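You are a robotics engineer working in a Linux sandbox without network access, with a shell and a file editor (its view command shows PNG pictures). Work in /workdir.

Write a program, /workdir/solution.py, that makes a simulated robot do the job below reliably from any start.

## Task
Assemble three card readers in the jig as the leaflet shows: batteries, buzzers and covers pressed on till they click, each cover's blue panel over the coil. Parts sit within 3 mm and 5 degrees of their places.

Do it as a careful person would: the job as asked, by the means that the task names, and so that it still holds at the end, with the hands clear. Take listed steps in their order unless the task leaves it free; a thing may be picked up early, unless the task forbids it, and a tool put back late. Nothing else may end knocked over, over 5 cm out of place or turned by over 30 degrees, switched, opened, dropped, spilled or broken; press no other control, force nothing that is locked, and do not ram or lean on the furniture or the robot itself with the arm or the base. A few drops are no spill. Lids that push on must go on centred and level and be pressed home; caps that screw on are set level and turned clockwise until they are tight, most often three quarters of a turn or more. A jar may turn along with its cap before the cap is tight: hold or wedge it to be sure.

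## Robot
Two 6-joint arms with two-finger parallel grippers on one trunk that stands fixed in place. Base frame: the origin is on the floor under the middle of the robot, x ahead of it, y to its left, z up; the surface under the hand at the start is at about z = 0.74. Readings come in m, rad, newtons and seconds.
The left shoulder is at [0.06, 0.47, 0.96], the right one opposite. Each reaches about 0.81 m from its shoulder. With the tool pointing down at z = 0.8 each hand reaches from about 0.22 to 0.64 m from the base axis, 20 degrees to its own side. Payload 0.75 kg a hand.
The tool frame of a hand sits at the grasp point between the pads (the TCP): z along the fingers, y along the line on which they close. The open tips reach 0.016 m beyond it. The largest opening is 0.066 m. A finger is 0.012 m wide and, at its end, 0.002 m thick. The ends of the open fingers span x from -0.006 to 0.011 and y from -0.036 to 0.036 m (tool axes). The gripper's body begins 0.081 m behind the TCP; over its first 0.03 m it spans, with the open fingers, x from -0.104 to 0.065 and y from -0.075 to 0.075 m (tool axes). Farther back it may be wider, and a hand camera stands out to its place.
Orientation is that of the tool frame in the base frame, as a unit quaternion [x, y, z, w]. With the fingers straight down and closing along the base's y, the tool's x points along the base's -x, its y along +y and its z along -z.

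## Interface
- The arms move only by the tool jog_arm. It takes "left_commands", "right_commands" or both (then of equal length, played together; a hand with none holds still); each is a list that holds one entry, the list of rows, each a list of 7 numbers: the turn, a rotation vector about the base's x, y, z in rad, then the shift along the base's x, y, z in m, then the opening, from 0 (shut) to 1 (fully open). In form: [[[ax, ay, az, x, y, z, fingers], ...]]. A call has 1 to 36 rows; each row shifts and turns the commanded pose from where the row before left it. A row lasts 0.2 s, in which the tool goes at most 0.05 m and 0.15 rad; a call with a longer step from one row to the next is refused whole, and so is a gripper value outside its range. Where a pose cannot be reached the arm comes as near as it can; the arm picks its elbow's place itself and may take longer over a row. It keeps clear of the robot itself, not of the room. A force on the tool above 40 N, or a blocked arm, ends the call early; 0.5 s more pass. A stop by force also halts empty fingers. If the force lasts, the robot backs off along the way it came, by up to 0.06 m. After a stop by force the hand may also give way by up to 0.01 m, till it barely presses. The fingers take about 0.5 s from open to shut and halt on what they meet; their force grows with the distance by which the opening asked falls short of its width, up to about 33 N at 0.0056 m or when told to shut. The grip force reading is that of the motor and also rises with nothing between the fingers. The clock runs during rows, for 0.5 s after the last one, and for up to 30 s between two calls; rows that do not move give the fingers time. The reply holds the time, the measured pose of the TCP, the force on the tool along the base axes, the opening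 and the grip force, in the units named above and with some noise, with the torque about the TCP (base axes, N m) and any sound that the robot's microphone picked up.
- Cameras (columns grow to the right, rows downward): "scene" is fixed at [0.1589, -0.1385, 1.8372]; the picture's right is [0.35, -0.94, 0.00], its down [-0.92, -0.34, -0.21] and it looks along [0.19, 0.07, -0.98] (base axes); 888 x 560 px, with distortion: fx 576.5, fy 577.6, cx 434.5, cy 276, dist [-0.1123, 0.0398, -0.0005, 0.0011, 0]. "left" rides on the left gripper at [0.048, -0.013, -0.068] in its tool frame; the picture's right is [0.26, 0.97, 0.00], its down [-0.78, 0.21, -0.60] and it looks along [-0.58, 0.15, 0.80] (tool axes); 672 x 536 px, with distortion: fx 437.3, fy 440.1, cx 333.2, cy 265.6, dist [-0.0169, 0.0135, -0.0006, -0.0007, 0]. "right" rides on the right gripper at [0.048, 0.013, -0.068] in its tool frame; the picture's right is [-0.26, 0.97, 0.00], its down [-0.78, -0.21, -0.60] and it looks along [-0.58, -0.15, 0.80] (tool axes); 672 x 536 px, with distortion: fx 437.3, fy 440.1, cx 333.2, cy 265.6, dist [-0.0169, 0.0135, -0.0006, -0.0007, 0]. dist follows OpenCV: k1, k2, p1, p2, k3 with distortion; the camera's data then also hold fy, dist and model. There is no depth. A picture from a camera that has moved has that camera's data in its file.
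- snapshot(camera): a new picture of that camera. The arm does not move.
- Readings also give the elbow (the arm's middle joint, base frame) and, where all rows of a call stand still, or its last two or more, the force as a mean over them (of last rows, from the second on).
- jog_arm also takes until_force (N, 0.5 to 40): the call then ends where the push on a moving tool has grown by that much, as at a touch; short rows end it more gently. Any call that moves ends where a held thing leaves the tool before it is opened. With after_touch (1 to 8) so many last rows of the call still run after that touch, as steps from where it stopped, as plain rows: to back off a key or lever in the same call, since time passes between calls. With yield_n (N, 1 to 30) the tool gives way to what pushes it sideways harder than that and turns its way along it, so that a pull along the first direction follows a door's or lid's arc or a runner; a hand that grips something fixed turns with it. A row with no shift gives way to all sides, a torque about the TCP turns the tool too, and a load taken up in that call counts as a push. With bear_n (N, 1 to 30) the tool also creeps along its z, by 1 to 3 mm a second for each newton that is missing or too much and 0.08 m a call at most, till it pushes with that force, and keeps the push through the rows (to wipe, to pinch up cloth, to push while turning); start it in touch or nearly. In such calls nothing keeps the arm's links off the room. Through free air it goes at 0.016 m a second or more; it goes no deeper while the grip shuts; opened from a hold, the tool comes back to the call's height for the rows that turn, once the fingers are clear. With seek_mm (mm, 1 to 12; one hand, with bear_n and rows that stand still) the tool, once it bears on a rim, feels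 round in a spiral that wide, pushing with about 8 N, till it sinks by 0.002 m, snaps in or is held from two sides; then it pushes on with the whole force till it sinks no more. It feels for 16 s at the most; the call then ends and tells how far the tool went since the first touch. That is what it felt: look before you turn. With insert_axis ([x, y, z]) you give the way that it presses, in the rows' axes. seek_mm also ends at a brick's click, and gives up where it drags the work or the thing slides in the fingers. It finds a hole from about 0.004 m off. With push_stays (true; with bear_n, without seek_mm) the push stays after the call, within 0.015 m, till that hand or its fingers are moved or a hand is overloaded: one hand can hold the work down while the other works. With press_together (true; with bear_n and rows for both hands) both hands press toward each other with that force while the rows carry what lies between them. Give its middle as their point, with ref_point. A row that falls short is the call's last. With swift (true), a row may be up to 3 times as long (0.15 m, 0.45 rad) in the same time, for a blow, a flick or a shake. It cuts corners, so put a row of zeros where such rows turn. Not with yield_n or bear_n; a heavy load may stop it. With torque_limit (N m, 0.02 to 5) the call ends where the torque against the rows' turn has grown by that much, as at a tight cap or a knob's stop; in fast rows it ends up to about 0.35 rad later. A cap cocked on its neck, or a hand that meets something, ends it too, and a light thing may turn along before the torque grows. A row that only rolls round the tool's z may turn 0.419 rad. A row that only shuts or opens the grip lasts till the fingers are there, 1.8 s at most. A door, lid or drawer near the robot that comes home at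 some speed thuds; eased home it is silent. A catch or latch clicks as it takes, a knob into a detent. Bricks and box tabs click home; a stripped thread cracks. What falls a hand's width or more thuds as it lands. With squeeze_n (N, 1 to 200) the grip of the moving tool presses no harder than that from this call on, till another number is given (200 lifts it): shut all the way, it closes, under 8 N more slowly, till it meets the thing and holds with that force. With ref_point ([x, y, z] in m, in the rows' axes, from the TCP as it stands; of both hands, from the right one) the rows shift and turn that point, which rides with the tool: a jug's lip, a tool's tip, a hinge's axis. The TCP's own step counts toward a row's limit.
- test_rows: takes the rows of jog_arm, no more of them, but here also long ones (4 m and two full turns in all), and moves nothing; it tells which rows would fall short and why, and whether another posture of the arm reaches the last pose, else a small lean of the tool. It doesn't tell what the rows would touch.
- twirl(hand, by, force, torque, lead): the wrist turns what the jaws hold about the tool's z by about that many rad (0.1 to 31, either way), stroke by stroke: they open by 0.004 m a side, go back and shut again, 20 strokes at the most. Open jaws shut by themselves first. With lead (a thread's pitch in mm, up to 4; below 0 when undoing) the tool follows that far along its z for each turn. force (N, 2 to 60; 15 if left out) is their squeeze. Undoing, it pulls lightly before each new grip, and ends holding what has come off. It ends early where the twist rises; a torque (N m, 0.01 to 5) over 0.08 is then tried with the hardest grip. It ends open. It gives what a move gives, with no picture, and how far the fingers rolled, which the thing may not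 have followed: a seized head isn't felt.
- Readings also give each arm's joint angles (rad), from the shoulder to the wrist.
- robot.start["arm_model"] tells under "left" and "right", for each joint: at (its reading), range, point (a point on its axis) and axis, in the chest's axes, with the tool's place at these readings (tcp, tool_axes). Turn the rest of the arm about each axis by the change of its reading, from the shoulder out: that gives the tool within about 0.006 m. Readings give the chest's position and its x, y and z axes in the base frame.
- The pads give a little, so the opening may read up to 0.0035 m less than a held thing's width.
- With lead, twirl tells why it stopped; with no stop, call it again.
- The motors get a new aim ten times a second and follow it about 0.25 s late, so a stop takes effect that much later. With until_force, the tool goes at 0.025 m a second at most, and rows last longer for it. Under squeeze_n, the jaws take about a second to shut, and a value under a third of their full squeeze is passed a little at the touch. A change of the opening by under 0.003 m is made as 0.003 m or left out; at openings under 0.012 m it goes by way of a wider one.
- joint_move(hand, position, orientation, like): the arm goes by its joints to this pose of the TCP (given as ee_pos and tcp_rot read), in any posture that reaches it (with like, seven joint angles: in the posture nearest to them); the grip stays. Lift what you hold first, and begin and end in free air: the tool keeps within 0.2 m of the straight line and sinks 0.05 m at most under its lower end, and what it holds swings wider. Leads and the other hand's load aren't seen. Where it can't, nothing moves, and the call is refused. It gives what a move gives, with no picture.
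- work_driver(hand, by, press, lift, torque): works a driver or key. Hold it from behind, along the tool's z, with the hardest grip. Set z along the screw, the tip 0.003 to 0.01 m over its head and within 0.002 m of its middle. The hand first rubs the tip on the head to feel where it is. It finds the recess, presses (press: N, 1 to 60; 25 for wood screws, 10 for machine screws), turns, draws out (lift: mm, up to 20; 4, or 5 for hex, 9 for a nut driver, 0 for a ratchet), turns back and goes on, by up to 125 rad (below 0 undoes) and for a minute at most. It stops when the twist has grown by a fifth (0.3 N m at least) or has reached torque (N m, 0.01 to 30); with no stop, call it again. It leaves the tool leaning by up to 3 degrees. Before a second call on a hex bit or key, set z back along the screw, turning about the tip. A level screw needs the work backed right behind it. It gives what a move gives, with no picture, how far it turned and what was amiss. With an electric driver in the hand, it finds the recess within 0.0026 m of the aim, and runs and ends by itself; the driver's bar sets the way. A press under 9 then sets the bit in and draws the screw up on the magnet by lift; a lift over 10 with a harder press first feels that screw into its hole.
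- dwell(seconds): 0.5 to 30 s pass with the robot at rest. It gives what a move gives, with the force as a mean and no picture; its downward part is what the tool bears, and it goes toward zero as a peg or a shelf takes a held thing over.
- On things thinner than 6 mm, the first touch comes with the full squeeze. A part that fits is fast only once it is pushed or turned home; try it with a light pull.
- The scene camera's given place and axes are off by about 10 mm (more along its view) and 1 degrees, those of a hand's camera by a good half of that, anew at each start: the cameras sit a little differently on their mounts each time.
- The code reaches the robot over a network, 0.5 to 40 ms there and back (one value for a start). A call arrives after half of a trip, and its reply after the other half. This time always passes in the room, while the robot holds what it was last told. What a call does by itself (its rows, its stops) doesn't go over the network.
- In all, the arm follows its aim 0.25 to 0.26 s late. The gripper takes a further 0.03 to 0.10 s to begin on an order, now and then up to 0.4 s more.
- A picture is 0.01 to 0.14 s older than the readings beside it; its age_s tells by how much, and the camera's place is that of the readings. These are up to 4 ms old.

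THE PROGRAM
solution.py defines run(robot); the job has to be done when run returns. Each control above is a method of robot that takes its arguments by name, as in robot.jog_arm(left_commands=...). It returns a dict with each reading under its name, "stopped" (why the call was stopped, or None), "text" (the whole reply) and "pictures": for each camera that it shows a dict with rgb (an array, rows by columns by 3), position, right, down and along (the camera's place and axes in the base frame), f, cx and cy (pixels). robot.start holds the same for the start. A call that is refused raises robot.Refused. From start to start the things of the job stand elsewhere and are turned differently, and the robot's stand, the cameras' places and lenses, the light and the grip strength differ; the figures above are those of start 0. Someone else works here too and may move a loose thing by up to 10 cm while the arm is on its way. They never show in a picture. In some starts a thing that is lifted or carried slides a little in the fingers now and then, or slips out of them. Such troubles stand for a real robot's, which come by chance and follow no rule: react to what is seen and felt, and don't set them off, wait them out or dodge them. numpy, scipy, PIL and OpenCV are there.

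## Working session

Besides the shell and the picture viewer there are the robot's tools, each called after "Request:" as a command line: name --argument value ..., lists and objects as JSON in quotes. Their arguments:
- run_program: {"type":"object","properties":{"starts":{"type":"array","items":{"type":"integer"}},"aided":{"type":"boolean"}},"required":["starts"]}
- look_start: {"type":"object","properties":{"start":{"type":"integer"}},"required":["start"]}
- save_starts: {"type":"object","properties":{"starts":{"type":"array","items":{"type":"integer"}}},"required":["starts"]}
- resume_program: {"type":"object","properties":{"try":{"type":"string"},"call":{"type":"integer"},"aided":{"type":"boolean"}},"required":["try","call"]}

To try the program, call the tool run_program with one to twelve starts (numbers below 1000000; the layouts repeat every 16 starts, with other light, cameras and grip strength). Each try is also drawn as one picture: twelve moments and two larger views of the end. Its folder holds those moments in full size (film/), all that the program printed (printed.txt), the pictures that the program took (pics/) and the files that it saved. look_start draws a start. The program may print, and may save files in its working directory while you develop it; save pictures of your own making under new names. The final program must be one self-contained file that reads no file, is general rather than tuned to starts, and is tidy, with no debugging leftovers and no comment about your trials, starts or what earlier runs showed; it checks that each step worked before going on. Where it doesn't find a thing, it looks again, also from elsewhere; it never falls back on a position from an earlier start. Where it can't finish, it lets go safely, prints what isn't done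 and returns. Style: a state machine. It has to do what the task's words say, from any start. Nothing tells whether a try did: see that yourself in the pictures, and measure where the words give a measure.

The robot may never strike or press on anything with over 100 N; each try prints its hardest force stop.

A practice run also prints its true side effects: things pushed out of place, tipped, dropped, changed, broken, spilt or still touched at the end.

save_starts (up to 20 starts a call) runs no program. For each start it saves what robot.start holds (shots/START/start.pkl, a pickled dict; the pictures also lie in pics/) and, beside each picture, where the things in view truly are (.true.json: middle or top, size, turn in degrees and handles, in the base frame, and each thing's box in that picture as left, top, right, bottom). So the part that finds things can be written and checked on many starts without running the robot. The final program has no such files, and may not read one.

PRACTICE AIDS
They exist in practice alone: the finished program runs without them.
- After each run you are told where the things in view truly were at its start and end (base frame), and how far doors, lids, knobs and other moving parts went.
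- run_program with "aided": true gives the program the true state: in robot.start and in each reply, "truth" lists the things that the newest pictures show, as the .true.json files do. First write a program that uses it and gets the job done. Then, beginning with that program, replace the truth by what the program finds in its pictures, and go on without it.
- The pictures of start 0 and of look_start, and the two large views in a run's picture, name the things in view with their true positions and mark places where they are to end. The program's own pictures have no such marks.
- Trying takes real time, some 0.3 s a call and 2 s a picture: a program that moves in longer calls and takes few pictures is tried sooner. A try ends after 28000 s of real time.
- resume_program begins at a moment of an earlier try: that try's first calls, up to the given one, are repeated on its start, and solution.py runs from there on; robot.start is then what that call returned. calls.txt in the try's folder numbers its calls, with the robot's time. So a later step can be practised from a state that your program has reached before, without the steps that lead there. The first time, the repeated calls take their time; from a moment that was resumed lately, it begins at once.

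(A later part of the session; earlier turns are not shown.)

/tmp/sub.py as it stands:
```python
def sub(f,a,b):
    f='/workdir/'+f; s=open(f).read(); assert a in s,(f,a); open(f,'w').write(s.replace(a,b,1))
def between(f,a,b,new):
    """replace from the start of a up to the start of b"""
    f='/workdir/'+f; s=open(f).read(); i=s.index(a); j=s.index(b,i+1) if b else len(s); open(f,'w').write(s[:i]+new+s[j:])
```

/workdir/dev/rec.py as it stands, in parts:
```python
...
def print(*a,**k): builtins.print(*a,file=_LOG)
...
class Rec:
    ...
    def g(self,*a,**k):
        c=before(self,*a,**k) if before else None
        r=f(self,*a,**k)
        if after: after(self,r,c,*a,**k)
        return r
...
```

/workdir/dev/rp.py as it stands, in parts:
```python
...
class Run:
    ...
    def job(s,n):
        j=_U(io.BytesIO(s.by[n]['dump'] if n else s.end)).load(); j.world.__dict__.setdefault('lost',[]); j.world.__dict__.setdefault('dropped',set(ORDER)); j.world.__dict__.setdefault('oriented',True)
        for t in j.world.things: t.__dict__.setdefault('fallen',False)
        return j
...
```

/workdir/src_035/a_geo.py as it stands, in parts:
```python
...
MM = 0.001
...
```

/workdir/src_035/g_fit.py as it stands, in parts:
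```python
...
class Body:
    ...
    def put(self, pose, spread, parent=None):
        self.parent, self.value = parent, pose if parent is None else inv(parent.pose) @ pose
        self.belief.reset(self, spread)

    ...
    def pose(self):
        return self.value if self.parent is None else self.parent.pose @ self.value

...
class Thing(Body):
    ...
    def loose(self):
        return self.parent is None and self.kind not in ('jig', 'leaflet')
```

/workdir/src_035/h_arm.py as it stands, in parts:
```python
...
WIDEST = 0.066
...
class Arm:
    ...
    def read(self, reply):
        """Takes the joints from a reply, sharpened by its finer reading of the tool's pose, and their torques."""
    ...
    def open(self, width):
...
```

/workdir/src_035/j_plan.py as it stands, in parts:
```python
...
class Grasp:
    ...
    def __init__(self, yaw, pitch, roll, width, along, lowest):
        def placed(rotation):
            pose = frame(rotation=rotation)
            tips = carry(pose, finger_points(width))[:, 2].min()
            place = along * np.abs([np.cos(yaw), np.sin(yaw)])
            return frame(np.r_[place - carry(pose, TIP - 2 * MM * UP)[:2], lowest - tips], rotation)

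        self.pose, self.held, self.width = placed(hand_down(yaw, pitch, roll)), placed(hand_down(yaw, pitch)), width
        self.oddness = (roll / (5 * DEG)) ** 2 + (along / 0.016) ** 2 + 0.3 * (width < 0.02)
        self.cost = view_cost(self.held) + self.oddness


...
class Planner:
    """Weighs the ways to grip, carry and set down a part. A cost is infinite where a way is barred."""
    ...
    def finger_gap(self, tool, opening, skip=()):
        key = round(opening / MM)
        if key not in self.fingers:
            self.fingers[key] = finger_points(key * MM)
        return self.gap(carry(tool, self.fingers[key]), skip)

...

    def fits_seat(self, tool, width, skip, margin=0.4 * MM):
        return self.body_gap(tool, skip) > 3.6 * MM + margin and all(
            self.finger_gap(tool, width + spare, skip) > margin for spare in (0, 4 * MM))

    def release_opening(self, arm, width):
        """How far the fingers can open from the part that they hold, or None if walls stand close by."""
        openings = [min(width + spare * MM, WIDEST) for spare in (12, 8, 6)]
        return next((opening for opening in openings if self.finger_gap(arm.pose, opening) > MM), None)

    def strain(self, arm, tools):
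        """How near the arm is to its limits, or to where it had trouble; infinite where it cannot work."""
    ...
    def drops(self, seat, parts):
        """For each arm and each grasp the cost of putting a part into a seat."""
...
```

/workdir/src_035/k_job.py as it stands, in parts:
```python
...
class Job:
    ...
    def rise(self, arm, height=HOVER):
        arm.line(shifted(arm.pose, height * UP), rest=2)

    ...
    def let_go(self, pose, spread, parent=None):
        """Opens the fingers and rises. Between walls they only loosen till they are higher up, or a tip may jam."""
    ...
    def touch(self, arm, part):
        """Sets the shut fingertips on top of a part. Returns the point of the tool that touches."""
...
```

```bash
cd /workdir && cat src/h_arm.py && cat dev/w8.py && cat dev/tal.sh
```

```text
# -------------------------------------------------------------------- arms

WIDEST = 0.066
TIP = np.array([3.5, 0, 16]) * MM

# A sinking arm draws in more finely than it reaches out, so it comes down at this slant from beyond its goal.
SLANT = 0.1

# Per joint: N m/rad; then in rad the reading less the aim in a forward turn, the play that friction leaves from there
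# to a backward turn, without load and what the arm's weight adds, and how far the readings may be off.
STIFFNESS = np.array([43.0, 265.0, 227.0, 10.0, 37.0, 10.0])
LAG = np.array([-2.5, 5.5, 0, -2.5, -4.5, -2]) * 1e-3
PLAY = np.array([4.5, 1.5, 15, 4.5, 6.5, 3.5]) * 1e-3
PLAY_BY_WEIGHT = np.array([0, 36, 0, 0, 0, 0]) * 1e-3
OFFSET_SPREAD = np.array([25, 10, 12, 60, 25, 25]) * 1e-3
MOUNT_SPREAD = spread_of(3, 0.2)
OFFSET_DRIFT = np.array([0.4, 0.4, 0.6, 0.8, 0.8, 0.8]) * 1e-3

# The joints whose torque shows how much of their play is open: the torque in a forward turn, and rad per N m.
FELT = [1, 2, 4]
FORWARD_TORQUE = np.array([-0.3, -0.8, -0.2])
TORQUE_BY_WEIGHT = np.array([-1.2, 0, 0])
GIVE = np.array([7.5, 8.8, 17]) * 1e-3

NUDGES = np.stack(np.meshgrid(*[np.arange(-14, 15) * 0.5 * MM] * 3), -1).reshape(-1, 3)
NUDGES = NUDGES[NUDGES[:, 2] < -0.7 * MM]


def weight_share(joints):
    """How much of its greatest torque the arm's weight puts on the shoulder."""
    return max(0.2, 0.62 * np.sin(joints[1] + UPPER_BEND) + 0.38 * np.sin(joints[1] + joints[2]))


def play_at(joints):
    return PLAY + PLAY_BY_WEIGHT * weight_share(joints)


def aim_for(joints, change):
    """The aim that brings the joints to rest here, against weight and friction, when they come by this change."""
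    return joints - LAG - play_at(joints) * np.clip(0.5 - change / 0.0016, 0, 1)


class Trouble(Exception):
    """A step did not work out."""


class Arm:
    """One arm with its camera. Its value in the belief is what the true joint angles differ from the readings."""

    def __init__(self, robot, name, belief):
        self.robot, self.name, self.belief = robot, name, belief
        self.side = 1 if name == 'left' else -1
        start = robot.start
        self.kinematics = Kinematics(np.add(start['arm_model'][name]['point'][1], start['chest position']))
        self.value, self.mount = np.zeros(6), Body(belief, frame(self.kinematics.shoulder), MOUNT_SPREAD)
        self.forget_errors()
        self.read(start)
        view = View(start['pictures'][name])
        self.camera = Body(belief, view.given, spread_of((5, 5, 10), 0.5), self)
        self.aim, self.sent, self.slack, self.grip, self.still = self.joints, self.joints, PLAY / 2, 1.0, 2
        self.held, self.hold_picture, self.clicked, self.miss = None, None, False, np.zeros(3)
        self.bench_colour, self.calibrated, self.parked, self.in_step = first_bench_colour(view), False, False, False

    def forget_errors(self):
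        self.value = np.zeros(6)
        self.belief.reset(self, OFFSET_SPREAD)
        self.mount.put(frame(self.kinematics.shoulder), MOUNT_SPREAD)

    def read(self, reply):
        """Takes the joints from a reply, sharpened by its finer reading of the tool's pose, and their torques."""
        self.width, self.squeeze = reply[f'{self.name}_gripper_width'], reply[f'{self.name}_grip_force']
        joints = np.array(reply[f'{self.name}_joint angles'])[JOINT_SLOTS] * JOINT_SIGNS[self.name]
        told = frame(reply[f'{self.name}_ee_pos'], Rotation.from_quat(reply[f'{self.name}_tcp_rot']).as_matrix())
        weights = np.repeat([6.0, 0.5], 3)
        rates = self.kinematics.jacobian(joints) * weights[:, None]
        error = pose_error(self.kinematics.tool(joints), told) * weights
        self.joints = joints + np.linalg.solve(rates.T @ rates + np.eye(6), rates.T @ error)
        rates, force = self.kinematics.jacobian(joints), reply[f'{self.name}_force']
        self.load = norm(force)
        torque = reply[f'{self.name}_torque'] - np.linalg.lstsq(rates[3:, 3:].T, rates[:3, 3:].T @ force, 0.05)[0]
        self.torques = (rates.T @ np.r_[force, torque])[FELT] - FORWARD_TORQUE - TORQUE_BY_WEIGHT * weight_share(joints)

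    @property
    def borne(self):
        """The force with which something holds the sinking tool up."""
        wrist = self.kinematics.links(self.joints)[1][3]
        return -self.torques[0] / norm((wrist - self.kinematics.shoulder)[:2])

    @property
    def outward(self):
        return rot_z(self.joints[0])[:, 0]

    @property
    def misplacement(self):
        return self.mount.value @ frame(-self.kinematics.shoulder)

    def tool(self, joints):
        return self.misplacement @ self.kinematics.tool(joints + self.value)

    def solve(self, poses):
        return self.kinematics.solve(inv(self.misplacement) @ poses) - self.value

    @property
    def pose(self):
        return self.tool(self.joints)

    def jacobian(self, point):
        return self.kinematics.jacobian(self.joints + self.value, point)

    def links(self, pose):
        rates = self.jacobian(pose[:3, 3])
        return [(self, np.vstack([pose[:3, :3].T @ rates[:3], pose[:3, :3].T @ rates[3:]]))] + self.mount.links(pose)

    def reaches(self, poses, slack=0.0):
        joints = self.solve(poses)
        return ((joints > JOINT_LOW - slack) & (joints < JOINT_HIGH + slack)).all(-1)

    def error(self, goal, point):
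        """The shift of a point that rides with the tool, and the turn, that are left to a pose of the tool."""
        return pose_error(self.pose @ frame(point), goal @ frame(point))

    def order(self, control, **arguments):
        """Calls the robot, and notes how far each aim must go forward before its joint follows.

        A catch snaps as it takes and pops as it lets go."""
        before = self.joints
        try:
            reply = control(**arguments)
        except self.robot.Refused as refusal:
            self.in_step = False
            raise Trouble(f'the {self.name} arm refused a move: {refusal}')
        self.read(reply)
        snap, pop = (str(reply.get('heard')).rfind(sound) for sound in ('snap', 'pop'))
        self.clicked = self.clicked if snap == pop else snap > pop
        moved, play = self.joints - before, play_at(self.joints)
        reckoned = np.clip(self.slack + moved - (self.aim - self.sent), 0, play)
        self.slack, self.sent = np.where(np.abs(moved) > 0.0008 + play / 10, play * (moved < 0), reckoned), self.aim
        self.slack[FELT] += np.where(np.abs(moved[FELT]) > 0.006, 0.2, 0.6) * (GIVE * self.torques - self.slack[FELT])
        self.slack = np.clip(self.slack, 0, play)
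        self.belief.loosen(self, OFFSET_DRIFT * min(1.0, norm(moved)) ** 0.5)
        if reply['stopped'] or 'out of reach' in reply['text']:
            self.in_step = False
            raise Trouble(f'the {self.name} arm was stopped: {reply["stopped"] or "out of reach"}')

    def jog(self, rows, rest=0):
        """Plays rows of turn and shift, then waits `rest` rows."""
        self.still, rows = rest + (0 if rows else self.still), rows + [np.zeros(6)] * rest
        for first in range(0, len(rows), 36):
            commands = [[[*map(float, row), self.grip] for row in rows[first:first + 36]]]
            self.order(self.robot.jog_arm, **{f'{self.name}_commands': commands})

    def sync(self):
        """Makes the robot's commanded pose known again, in free air."""
        self.aim, self.still = aim_for(np.clip(self.joints, JOINT_LOW, JOINT_HIGH), np.zeros(6)), 0
        pose = self.kinematics.tool(self.aim)
        self.order(self.robot.joint_move, hand=self.name, position=pose[:3, 3].tolist(),
                   orientation=Rotation.from_matrix(pose[:3, :3]).as_quat().tolist(),
                   like=np.insert(self.aim * JOINT_SIGNS[self.name], 2, 0).tolist())
        self.in_step = True

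    def send(self, aims, rest=0, stride=0.04):
        """Moves the aim through these joint angles."""
        rows = []
        for aim in aims:
            aim = np.clip(aim, AIM_LOW, AIM_HIGH)
            whole = pose_error(self.kinematics.tool(self.aim), self.kinematics.tool(aim))
            count = int(max(norm(whole[:3]) / stride, norm(whole[3:]) / 0.13, np.abs(aim - self.aim).max() / 0.12)) + 1
            while True:
                poses = [self.kinematics.tool(joints) for joints in np.linspace(self.aim, aim, count + 1)]
                steps = np.array([np.roll(pose_error(a, b), 3) for a, b in zip(poses, poses[1:])])
                if norm(steps[:, :3]).max() < 0.145 and norm(steps[:, 3:]).max() < 0.047:
                    break
                count += 1 + count // 8
            rows, self.aim = rows + list(steps), aim
        self.jog(rows, rest)

    def follow(self, path, rest=1, stride=0.04):
        """Goes through a list of joint angles."""
        changes = np.diff([self.joints, *path], axis=0)
        self.send([aim_for(joints, change) for joints, change in zip(path, changes)], rest, stride)

    def line(self, goal, rest=1):
        """Goes straight to a pose close by, to within some millimetres."""
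        start, error = self.pose, pose_error(self.pose, goal)
        shares = np.linspace(0, 1, int(norm(error[:3]) / 0.012) + 2)[1:]
        poses = [frame(start[:3, 3] + k * error[:3], spin(k * error[3:]) @ start[:3, :3]) for k in shares]
        self.follow(list(self.solve(np.array(poses))), rest, stride=0.02)

    def slide(self, shift):
        """Shifts the aim without a turn, which the robot follows more finely than any other move."""
        self.aim = self.kinematics.solve(shifted(self.kinematics.tool(self.aim), shift))
        self.jog([np.r_[0, 0, 0, shift]])

    def nudge(self, error, point, room):
        """Makes the one small downward slide that undoes most of an error, given the joints that friction holds.

        The tool may sink by `room`. Shoulder and elbow are kept ready to go on, for taking up play turns the hand."""
        changes = NUDGES @ np.linalg.inv(self.kinematics.jacobian(self.aim))[:, :3].T
        turns = np.clip(0, changes - self.slack, changes - self.slack + play_at(self.joints))
        moves, slack = turns @ self.jacobian(carry(self.pose, point)).T, self.slack - changes + turns
        misses = (error * [1, 1, 1, 0.5, 0.5, 0.5] - moves) * [1, 1, 0.45, 0.02, 0.02, 0.05]
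        costs = np.c_[misses, np.maximum(-moves[:, 2] - room, 0), slack[:, 1:3] * [0.06, 0.035], 0.04 * changes]
        barred = ((self.aim + changes < AIM_LOW) | (self.aim + changes > AIM_HIGH)).any(1)
        if barred.all():
            raise Trouble(f'the {self.name} arm cannot sink any further')
        self.slide(NUDGES[np.argmin(norm(costs) + barred)])

    def lower(self, goal, point, stride, meet=0.0, way=UP):
        """Sinks in small steps to a pose, or till the tool rests on something. Returns the height left.

        It steers a point that rides with the tool onto the line `way` over the pose, to meet it at that height."""
        stalls, error = 0, self.error(goal, point)
        for _ in range(30):
            height = -error[2]
            if height < 0.8 * MM:
                break
            drop = np.clip(height / 2, np.clip(height, 1.2 * MM, 2 * MM), stride)
            error[:2] += (height - drop) * way[:2]
            outward = error[:3] @ self.outward
            wanted = np.clip(outward + SLANT * max(height - drop - meet, 0), -0.45 * drop, 0.3 * drop)
            error[:3] += (wanted - outward) * self.outward
            error *= not stalls
            error[2] = -drop
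            self.nudge(error, point, min(height, 1.5 * stride) + 0.4 * MM)
            error = self.error(goal, point)
            stalls = stalls + 1 if height + error[2] < 0.3 * drop and self.borne > 1.5 else 0
            if stalls >= 2 or self.borne > 5:
                self.slide(np.clip(self.borne - 1, 1.2, 6) * MM * UP)
                break
        return -error[2]

    def line_up(self, goal, point, tolerance, lead=4 * MM):
        """Comes down to `lead` over a pose in free air, on course to bring a point of the tool this close to it.

        It starts anew from above when it is off course, or when the elbow has too much play open to steer.
        The arm misses its start much alike each time that it comes to one place, so that is made up for."""
        way = UP + SLANT * self.outward
        for attempt in range(5):
            error, allowed = self.error(goal, point), tolerance * (1 + attempt / 5)
            height = -error[2]
            astray = abs(error[:3] @ self.outward + SLANT * height) > allowed + 0.14 * max(height, 0)
            astray |= attempt == 0 and self.slack[2] > 0.009
            if astray or norm(error[3:] * [0.025, 0.025, 0.055]) > allowed or not MM < height < lead + 18 * MM:
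                start = shifted(goal, (lead + 4 * MM) * way)
                self.line(shifted(start, self.miss + 11 * MM * way), rest=0)
                self.line(shifted(start, self.miss))
                self.miss = np.clip(self.miss + 0.6 * self.error(start, point)[:3], -4 * MM, 6 * MM)
            elif height < lead + MM and norm(error[:2]) < allowed + 1.5 * MM:
                break
            if self.lower(shifted(goal, min(lead, -self.error(goal, point)[2] - MM) * way), point, 5 * MM) > 1.5 * MM:
                break

    def lean(self, joints, point, force):
        """Pushes with a point of the tool, which rests on something at these joint angles.

        The shoulder works against its friction; the other joints are left where theirs holds them best."""
        torque = self.kinematics.jacobian(joints + self.value, carry(self.pose, point))[:3].T @ force
        self.send([aim_for(joints, np.eye(6)[1] * torque * 0.002) + torque / STIFFNESS], rest=1, stride=0.006)

    def push_home(self, point, forces):
        """Pushes down harder and harder till a snap is heard, and then eases off without drawing the part back.

        A small part tips under a push that drifts, so each drift is met with a force the other way."""
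        joints, start, aside = self.joints, carry(self.pose, point), np.zeros(3)
        for force in forces:
            self.lean(joints, point, aside - force * UP)
            drift = carry(self.pose, point) - start
            if self.clicked or self.load > 33 or norm(drift) > 5 * MM:
                break
            aside[:2] = np.clip(aside[:2] - 0.6 * drift[:2] / MM, -3, 3)
        self.lean(self.joints, point, np.zeros(3))

    def open(self, width):
        grip = float(np.clip(width / WIDEST, 0, 1))
        if grip != self.grip:
            self.grip = grip
            self.jog([], rest=1)
        for _ in range(2):
            if grip > 0 and abs(self.width - grip * WIDEST) > 2.5 * MM:
                self.jog([], rest=2)
exec(open('/workdir/dev/rp.py').read())
from multiprocessing import Pool
def fits(spare):
    def f(self, tool, width, skip, margin=0.4 * MM):
        return self.body_gap(tool, skip) > 3.6 * MM + margin and all(self.finger_gap(tool, width + s, skip) > margin for s in (0, spare))
    return f
def one(d):
    name=os.path.basename(d); R=Run(name); out=[]; seen=set()
    for n in R.snaps:
        if R.by[n]['state']!='approach': continue
        j=R.job(n); k=j.move.part.kind
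        if k in seen: continue
        seen.add(k); P=Planner(j.world); row=[]
        for sp in (4,8):
            Planner.fits_seat=fits(sp*MM); w=[]
            for s in j.seats:
                if s.kind==k and not s.done:
                    D=P.drops(s,j.world.loose(k)); a,g=np.unravel_index(np.argmin(D),D.shape); G=P.grasps[k][g]
                    w.append('%.1f'%D[a,g]+('/%.0f/%.0f'%(G.width*1e3,np.degrees(np.arcsin(-G.held[2,0]))) if k=='battery' else ''))
            row.append(' '.join(w))
        if row[0]!=row[1]: out.append('%s %s'%(k[:4],' => '.join(row)))
    return '%s (%.0f,%.0f) '%(name[-3:],*(j.world.jig.pose[:2,3]*1e3))+' | '.join(out)
ds=[d for p in sys.argv[1:] for d in sorted(glob.glob(f'/workdir/runs/{p}'))]
with Pool(2) as P: print('\n'.join(P.map(one,ds,1)))
#!/bin/bash
for d in /workdir/runs/$1_*; do s=$(grep -o "snap" $d/log.txt | wc -l); p=$(grep -o "pop" $d/log.txt | wc -l); echo $(basename $d) snaps $s pops $p thuds $(grep -c thud $d/log.txt) aside $(grep -c PUT_ASIDE $d/log.txt) press $(grep -c '] PRESS' $d/log.txt) search $(grep -c '] SEARCH' $d/log.txt) trouble $(grep -c -E '^[a-z_]+: ' $d/log.txt); done
```

```bash
cd /workdir && cat src/c_parts.py && cat dev/w7.py
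```

```text
# ------------------------------------------------------------------- parts

# Part frames: x to the right, y toward the coil end, z up from the underside; mm.

SMALL, LARGE = ('battery', 'buzzer'), ('chassis', 'cover')
NEST_PITCH = 90
PAD_TOP = 17


def jig_shape(masked=False):
    shape = Shape().wall('blue', -135, 135, -75, 75, 0, 12, 1, (1, 1, 1, 1))
    for x in (-NEST_PITCH, 0, NEST_PITCH):
        shape.box('white', x - 20, x + 20, -46, 46, 12, PAD_TOP)
        if masked:
            shape.box('any', x - 27, x + 27, -56, 56, 12, 32)
        shape.wall('yellow', x - 5, x + 5, -61.9, -49.9, 12, 23, 2.5, (1.5,) * 4)
        for a in (-1, 1):
            for b in (-1, 1):
                shape.wall('white', x + a * 27.6, x + a * 32.6, b * 40, b * 61.6, 12, 23, 2.8, (1.7,) * 4)
                shape.wall('white', x + a * 14, x + a * 32.6, b * 56.6, b * 61.6, 12, 23, 2.8, (1.7,) * 4)
    return shape.done()


def chassis_shape():
    shape, rim = Shape(), rounded(-27, 27, -56, 56, 4)
    shape.prism('grey', np.vstack([[[-27, -49], [27, -49]], rim[10:]]), 0.3, 8.9)
    shape.prism('grey', np.vstack([rim[:5], [[-6.1, -56], [-6.1, -49], [-27, -49]]]), 0.3, 8.9)
    shape.prism('grey', np.vstack([rim[5:10], [[27, -49], [6.1, -49], [6.1, -56]]]), 0.3, 8.9)
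    shape.box('grey', -15.85, 15.85, -1.85, 45.9, 8.9, 11.9)
    tall, low = (8.9, 18, 1.7, (0.95,) * 4), (8.9, 13.9, 1.5, (0.72,) * 4)
    shape.wall('grey', -24.4, 24.4, 50.65, 53.4, *tall).wall('grey', -24.4, -21.65, 38, 53.4, *tall)
    shape.wall('grey', 11.65, 24.4, 34.65, 53.4, *tall)
    for k in (-1, 1):
        shape.wall('grey', k * 21.65, k * 24.4, -9.4, 2.85, *tall).wall('grey', k * 10.1, k * 24.4, -9.4, -6.65, *tall)
        shape.wall('grey', -12.5 + k * 9.6, -12.5 + k * 11.7, -48.8, -11.4, *low)
        shape.wall('grey', -24.2, -0.8, -30.1 + k * 16.6, -30.1 + k * 18.7, *low)
        shape.wall('grey', k * 12.15, k * 24.4, -53.4, -50.4, 8.9, 14.4, 1.5, (0.9,) * 4)
        shape.mark('gold', rect(-15.5, -9.5, -32.1 + k * 11, -28.1 + k * 11), 8.9)
    shape.prism('grey', circle(12.5, -32.05, 10.85), 8.9, 14.1).mark('shade', circle(12.5, -32.05, 8.4), 14.1)
    return shape.done()


def board_shape(rim=0.0):
    def oval(a, b):
        ring = circle(0, 0, 1)
        return np.sign(ring) * np.abs(ring) ** 0.78 * [a, b] + [-4.75, 14.35]

    shape = Shape()
    for paint, z0, z1, cut in (('gloss', 0, 2.8, 0.7), ('green', 2.8, 4.4, rim)):
        shape.box(paint, cut - 21, 21 - cut, cut - 28, 12 - cut, z0, z1)
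        shape.box(paint, cut - 21, 11.05 - cut, 12 - cut, 28 - cut, z0, z1)
    shape.prism('black', oval(13.35, 10.25), 4.4, 10.3).mark('pale', oval(10.15, 7.1), 10.3)
    shape.box('black', -12.2, -3.45, -18.4, -9.5, 4.4, 6.2).box('black', 9.5, 16.45, -0.5, 4.5, 4.4, 5.7)
    return shape.box('black', 7.2, 12.9, -20.9, -16.9, 4.4, 5.8).done()


def battery_shape():
    body = rect(-9, 9, -16, 16)
    return Shape().prism('sky', rect(-7.8, 7.8, -14.8, 14.8), 0, 1.45, body).prism('sky', body, 1.45, 14).done()


def buzzer_shape():
    shape = Shape().prism('black', circle(0, 0, 7, 32), 0, 1.5, circle(0, 0, 8, 32))
    return shape.prism('black', circle(0, 0, 8, 32), 1.5, 14).mark('dot', circle(0, 0, 1.7, 12), 14).done()


def cover_shape():
    shape = Shape().prism('white', rounded(-27, 27, -56, 56, 4), 0.2, 21)
    shape.mark('navy', rounded(-21.9, 21.9, 11.35, 51.2, 3.9), 21)
    for y in (-26, -30, -34, -38):
        shape.mark('black', rect(6.05, 19.05, y - 0.6, y + 0.6), 21)
    return shape.done()


def leaflet_shape():
    return Shape().prism('white', rect(-210, 210, -60, -55), 0.5, 295, rect(-210, 210, 19, 24)).done()


def finger_section(opening, back):
    """The outline of one finger, `back` mm behind its tip, in the tool's frame."""
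    return rect(-1.53 - 0.36 * back, 8.5 + 0.2 * back, opening / 2 + 0.1 * back, opening / 2 + 1.67 + 0.43 * back)


def fingers_shape(opening):
    shape = Shape()
    for side in (1, -1):
        tip, middle, root = ((finger_section(opening / MM, back) * [1, side])[::side] for back in (0, 46, 66))
        shape.prism('finger', middle, -30, 16, tip).prism('finger', root, -50, -30, middle, edges=False)
    return shape.done()


SHAPES = {'jig': jig_shape(), 'leaflet': leaflet_shape(), 'chassis': chassis_shape(), 'board': board_shape(),
          'battery': battery_shape(), 'buzzer': buzzer_shape(), 'cover': cover_shape()}

# The jig is searched for with whatever lies in its nests, and a part that has fallen over by its plain outline.
SEARCH_SHAPES = {**SHAPES, 'jig': jig_shape(masked=True)}
TUMBLED_SHAPES = {**SHAPES, 'battery': Shape().box('sky', -9, 9, -16, 16, 0.2, 14.6).done(), 'board': board_shape(0.7)}

exec(open('/workdir/dev/rp.py').read())
from multiprocessing import Pool
def one(d):
    name=os.path.basename(d); R=Run(name); out=[]
    for a,b in zip(R.snaps,R.snaps[1:]):
        if (R.by[a]['state'],R.by[b]['state'])!=('insert','inspect'): continue
        j=R.job(a); m=j.move; p=m.part; h=m.arm.name
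        if p.kind!='battery' or m.grasp.width<0.03: continue
        F=carry(inv(p.value),finger_points(m.grasp.width)); seq=[]
        far=(inv(m.seat.pose)@m.seat.like(p.pose))[1,1]
        tips=[F[F[:,1]*far*s>0][:,2].min()*1e3 for s in(1,-1)]
        for k in range(a+1,b):
            e=R.by[k]
            if e['kind']!='jog_arm': continue
            g=e['args'][h+'_commands'][0][-1][6]; r=e['reply']
            if g>0: seq.append('%.0f>%.1f/%.1f'%(g*66,r[h+'_gripper_width']*1e3,r[h+'_grip_force']))
            else: z=r[h+'_ee_pos'][2]; w0=r[h+'_gripper_width']*1e3
        out.append('%s:%d %s tips %.1f %.1f pitch %3.0f w%.1f '%(name[-3:],b,h[0],*tips,np.degrees(np.arcsin(-m.grasp.held[2,0])),w0)+' '.join(seq))
    return out
ds=[d for p in sys.argv[1:] for d in sorted(glob.glob(f'/workdir/runs/{p}_*'))]
with Pool(2) as P: print('\n'.join(sum(P.map(one,ds,1),[])))
```

```bash
cd /workdir && cat > dev/w9.py <<'EOF'
exec(open('/workdir/dev/rp.py').read())
from multiprocessing import Pool
def one(d):
    name=os.path.basename(d); R=Run(name); out=[]
    for n in R.snaps:
        if R.by[n]['state']!='approach': continue
        j=R.job(n); k=j.move.part.kind
        if k!='battery': continue
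        P=Planner(j.world)
        for s in j.seats:
            if s.kind==k and not s.done:
                D=P.drops(s,j.world.loose(k)); W=np.array([g.width>0.02 for g in P.grasps[k]])
                row=[]
                for m in (~W,W):
                    E=np.where(m,D,np.inf); a,g=np.unravel_index(np.argmin(E),D.shape); G=P.grasps[k][g]
                    row.append('%.1f/%.0f'%(E[a,g],np.degrees(np.arcsin(-G.held[2,0]))))
                out.append(' '.join(row))
        break
    return '%s (%.0f,%.0f) '%(name[-3:],*(j.world.jig.pose[:2,3]*1e3))+' | '.join(out)
ds=[d for p in sys.argv[1:] for d in sorted(glob.glob(f'/workdir/runs/{p}'))]
with Pool(2) as P: print('\n'.join(P.map(one,ds,1)))
EOF
cat > /tmp/e.py <<'EOF'
exec(open('dev/sub.py').read())
sub('src/j_plan.py',"for spare in (0, 4 * MM))","for spare in (0, 8 * MM))")
sub('src/j_plan.py'," + 0.3 * (width < 0.02)","")
EOF
python3 /tmp/e.py; export OMP_NUM_THREADS=1 OPENBLAS_NUM_THREADS=1; head -30 dev/rp.py; python3 build.py; time python3 dev/w9.py '035*' '028_start17[6-9]' '028_start18*'
```

```text
exec(open('/workdir/dev/tools.py').read())
import io
_G=globals()
def mmdeg(e): return np.asarray(e)*([1e3]*3+[1/DEG]*3)
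_CELLS=np.dstack(np.meshgrid(*(np.arange(a,b,MAP_CELL) for a,b in zip(AREA_LOW,AREA_HIGH))))
class _U(pickle.Unpickler):
    def persistent_load(s,p):
        k,v=p
        return {'cls':lambda:_G[v],'shape':lambda:SHAPES[v],'robot':lambda:None,'planner':lambda:None,'cells':lambda:_CELLS,'unseen':lambda:np.ones(_CELLS.shape[:2])}[k]()
class Run:
    def __init__(s,name):
        s.dir=glob.glob(f'/workdir/runs/{name}')[0]; d=pickle.load(open(s.dir+'/log.pkl','rb')); s.log=d['log']; s.start=d['start']; s.end=d['end']
        s.by={e['n']:e for e in s.log}; s.snaps=[e['n'] for e in s.log if e['kind']=='snapshot']
        s.files=sorted([f for f in glob.glob(s.dir+'/pics/*.png') if int(os.path.basename(f).split('_')[0])>0],key=lambda f:int(os.path.basename(f).split('_')[0]))[-len(s.snaps):]
    def job(s,n):
        j=_U(io.BytesIO(s.by[n]['dump'] if n else s.end)).load(); j.world.__dict__.setdefault('lost',[]); j.world.__dict__.setdefault('dropped',set(ORDER)); j.world.__dict__.setdefault('oriented',True)
        for t in j.world.things: t.__dict__.setdefault('fallen',False)
        return j
    def pic(s,n):
        e=s.by[n]; h=e['args']['camera']; p=dict(e['reply']['pictures'][h]); p['rgb']=cv2.imread(s.files[s.snaps.index(n)])[:,:,::-1].copy(); return h,p
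    def sight(s,n):
        j=s.job(n); h,p=s.pic(n); w=j.world; arm=w.arms[h=='right']; S=Sight(w,arm,p); S.job=j; return S
def overlay(S,things=None,f=1,poses=None,crop=None,flip=False):
    items=[]
    for k,th in enumerate(things or S.world.things):
        if S.shows(th):
            P=S.in_camera(th.pose) if poses is None else poses[k]
            o=Outline(S.view,[(th.shape,P)]+S.scene(th),0); px=S.view.pixels(carry(P,o.points))
            if len(px)==0: continue
            fo,no,w=o.match(S.view,P,3); ok=(np.abs(((fo-px)*no).sum(1))<1.2)&(w>0.1)
built 2682 lines
182 (458,-92) 0.1/-10 inf/-40 | 0.0/0 inf/-40 | 0.0/0 inf/-40
183 (511,-146) 0.1/-10 inf/-40 | 0.0/0 inf/-40 | 0.0/0 inf/-40
184 (454,60) 0.0/0 inf/-40 | 0.0/0 inf/-40 | 0.0/-5 inf/-40
185 (506,-34) 0.0/-5 inf/-40 | 0.2/-15 inf/-40 | 0.0/0 inf/-40
186 (460,11) 0.0/0 inf/-40 | 0.0/-5 inf/-40 | 0.0/0 inf/-40
187 (558,-139) 0.5/-25 inf/-40 | 0.0/-5 inf/-40 | 0.0/0 inf/-40
188 (465,-93) 0.1/-10 inf/-40 | 0.0/0 inf/-40 | 0.0/0 inf/-40
189 (508,-45) 0.0/-5 inf/-40 | 0.2/-15 inf/-40 | 0.0/0 inf/-40
190 (558,-83) 1.1/-35 inf/-40 | 0.2/-15 inf/-40 | 0.0/0 inf/-40
191 (507,-40) 0.0/-5 inf/-40 | 0.2/-15 inf/-40 | 0.0/0 inf/-40
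192 (513,-46) 0.0/-5 inf/-40 | 0.2/-15 inf/-40 | 0.0/0 inf/-40
193 (506,66) 0.0/0 inf/-40 | 0.0/0 inf/-40 | 0.3/-20 inf/-40
176 (513,-45) 0.0/-5 inf/-40 | 0.2/-15 inf/-40 | 0.0/0 inf/-40
177 (502,67) 0.0/0 inf/-40 | 0.0/0 inf/-40 | 0.3/-20 inf/-40
178 (513,59) 0.0/0 inf/-40 | 0.0/-5 inf/-40 | 0.3/-20 inf/-40
179 (514,5) 0.0/0 inf/-40 | 0.3/-20 inf/-40 | 0.0/-5 inf/-40
180 (554,-33) 0.2/-15 inf/-40 | 0.7/-30 inf/-40 | 0.0/-5 inf/-40
181 (506,-97) 0.4/-20 inf/-40 | 0.0/0 inf/-40 | 0.0/0 inf/-40
real	0m29.741s
user	0m57.152s
sys	0m0.347s
```

```bash
cd /workdir && grep -n -A14 "def let_go" src_026/k_job.py; grep -n -A6 "def release_opening" src_026/j_plan.py
```

```text
127:    def let_go(self, pose, spread, parent=None):
128-        arm = self.move.arm
129-        arm.open(self.planner.release_opening(arm, self.move.grasp.width))
130-        for _ in range(2):
131-            if arm.squeeze > 1.5:
132-                arm.open(arm.width + 5 * MM)
133-        arm.held.put(pose, spread, parent)
134-        arm.held = None
135-        self.rise(arm)
136-
137-    def touch(self, arm, part):
138-        """Sets the shut fingertips on top of a part. Returns the point of the tool that touches."""
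139-        tool, point = self.planner.press_tool(arm, part)
140-        if tool is None:
141-            raise Trouble(f'no room to press on the {part.kind}')
181:    def release_opening(self, arm, width):
182-        """How far the fingers can open from the part that they hold."""
183-        openings = [min(width + spare * MM, WIDEST) for spare in (12, 8, 6)]
184-        return next((opening for opening in openings if self.finger_gap(arm.pose, opening) > MM), width + 4 * MM)
185-
186-    def strain(self, arm, tools):
187-        """How near the arm is to its limits, or to where it had trouble, at these poses; infinite where it cannot work."""
```

```bash
cd /workdir && cat > /tmp/e.py <<'EOF'
exec(open('dev/sub.py').read())
between('src/k_job.py',"    def let_go(self","    def touch(self",'''    def let_go(self, pose, spread, parent=None):
        """Opens the fingers till they are free of the part, and rises."""
        arm = self.move.arm
        arm.open(self.planner.release_opening(arm, self.move.grasp.width))
        for _ in range(2):
            if arm.squeeze > 1.5:
                arm.open(arm.width + 3 * MM)
        arm.held.put(pose, spread, parent)
        arm.held = None
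        self.rise(arm)

''')
between('src/j_plan.py',"    def release_opening(self","    def strain(self",'''    def release_opening(self, arm, width):
        """How far the fingers can open from the part that they hold."""
        openings = [min(width + spare * MM, WIDEST) for spare in (12, 8, 6)]
        return next((opening for opening in openings if self.finger_gap(arm.pose, opening) > MM), width + 4 * MM)

''')
sub('src/j_plan.py','''    def fits_seat(self, tool, width, skip, margin=0.4 * MM):
''','''    def fits_seat(self, tool, width, skip, margin=0.4 * MM):
        """The jaws overshoot as they open, and a fingertip that strikes a thin wall may jam in it."""
''')
EOF
python3 /tmp/e.py; cat dev/sub.py; sed -n '/def let_go/,/def touch/p' src/k_job.py; sed -n '/def fits_seat/,/def strain/p' src/j_plan.py; python3 build.py
```

```text
def sub(f,a,b):
    f='/workdir/'+f; s=open(f).read(); assert a in s,(f,a); open(f,'w').write(s.replace(a,b,1))
def between(f,a,b,new):
    """replace from the start of a up to the start of b"""
    f='/workdir/'+f; s=open(f).read(); i=s.index(a); j=s.index(b,i+1) if b else len(s); open(f,'w').write(s[:i]+new+s[j:])
    def let_go(self, pose, spread, parent=None):
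        """Opens the fingers till they are free of the part, and rises."""
        arm = self.move.arm
        arm.open(self.planner.release_opening(arm, self.move.grasp.width))
        for _ in range(2):
            if arm.squeeze > 1.5:
                arm.open(arm.width + 3 * MM)
        arm.held.put(pose, spread, parent)
        arm.held = None
        self.rise(arm)

    def touch(self, arm, part):
    def fits_seat(self, tool, width, skip, margin=0.4 * MM):
        """The jaws overshoot as they open, and a fingertip that strikes a thin wall may jam in it."""
        return self.body_gap(tool, skip) > 3.6 * MM + margin and all(
            self.finger_gap(tool, width + spare, skip) > margin for spare in (0, 8 * MM))

    def release_opening(self, arm, width):
        """How far the fingers can open from the part that they hold."""
        openings = [min(width + spare * MM, WIDEST) for spare in (12, 8, 6)]
        return next((opening for opening in openings if self.finger_gap(arm.pose, opening) > MM), width + 4 * MM)

    def strain(self, arm, tools):
built 2679 lines
```

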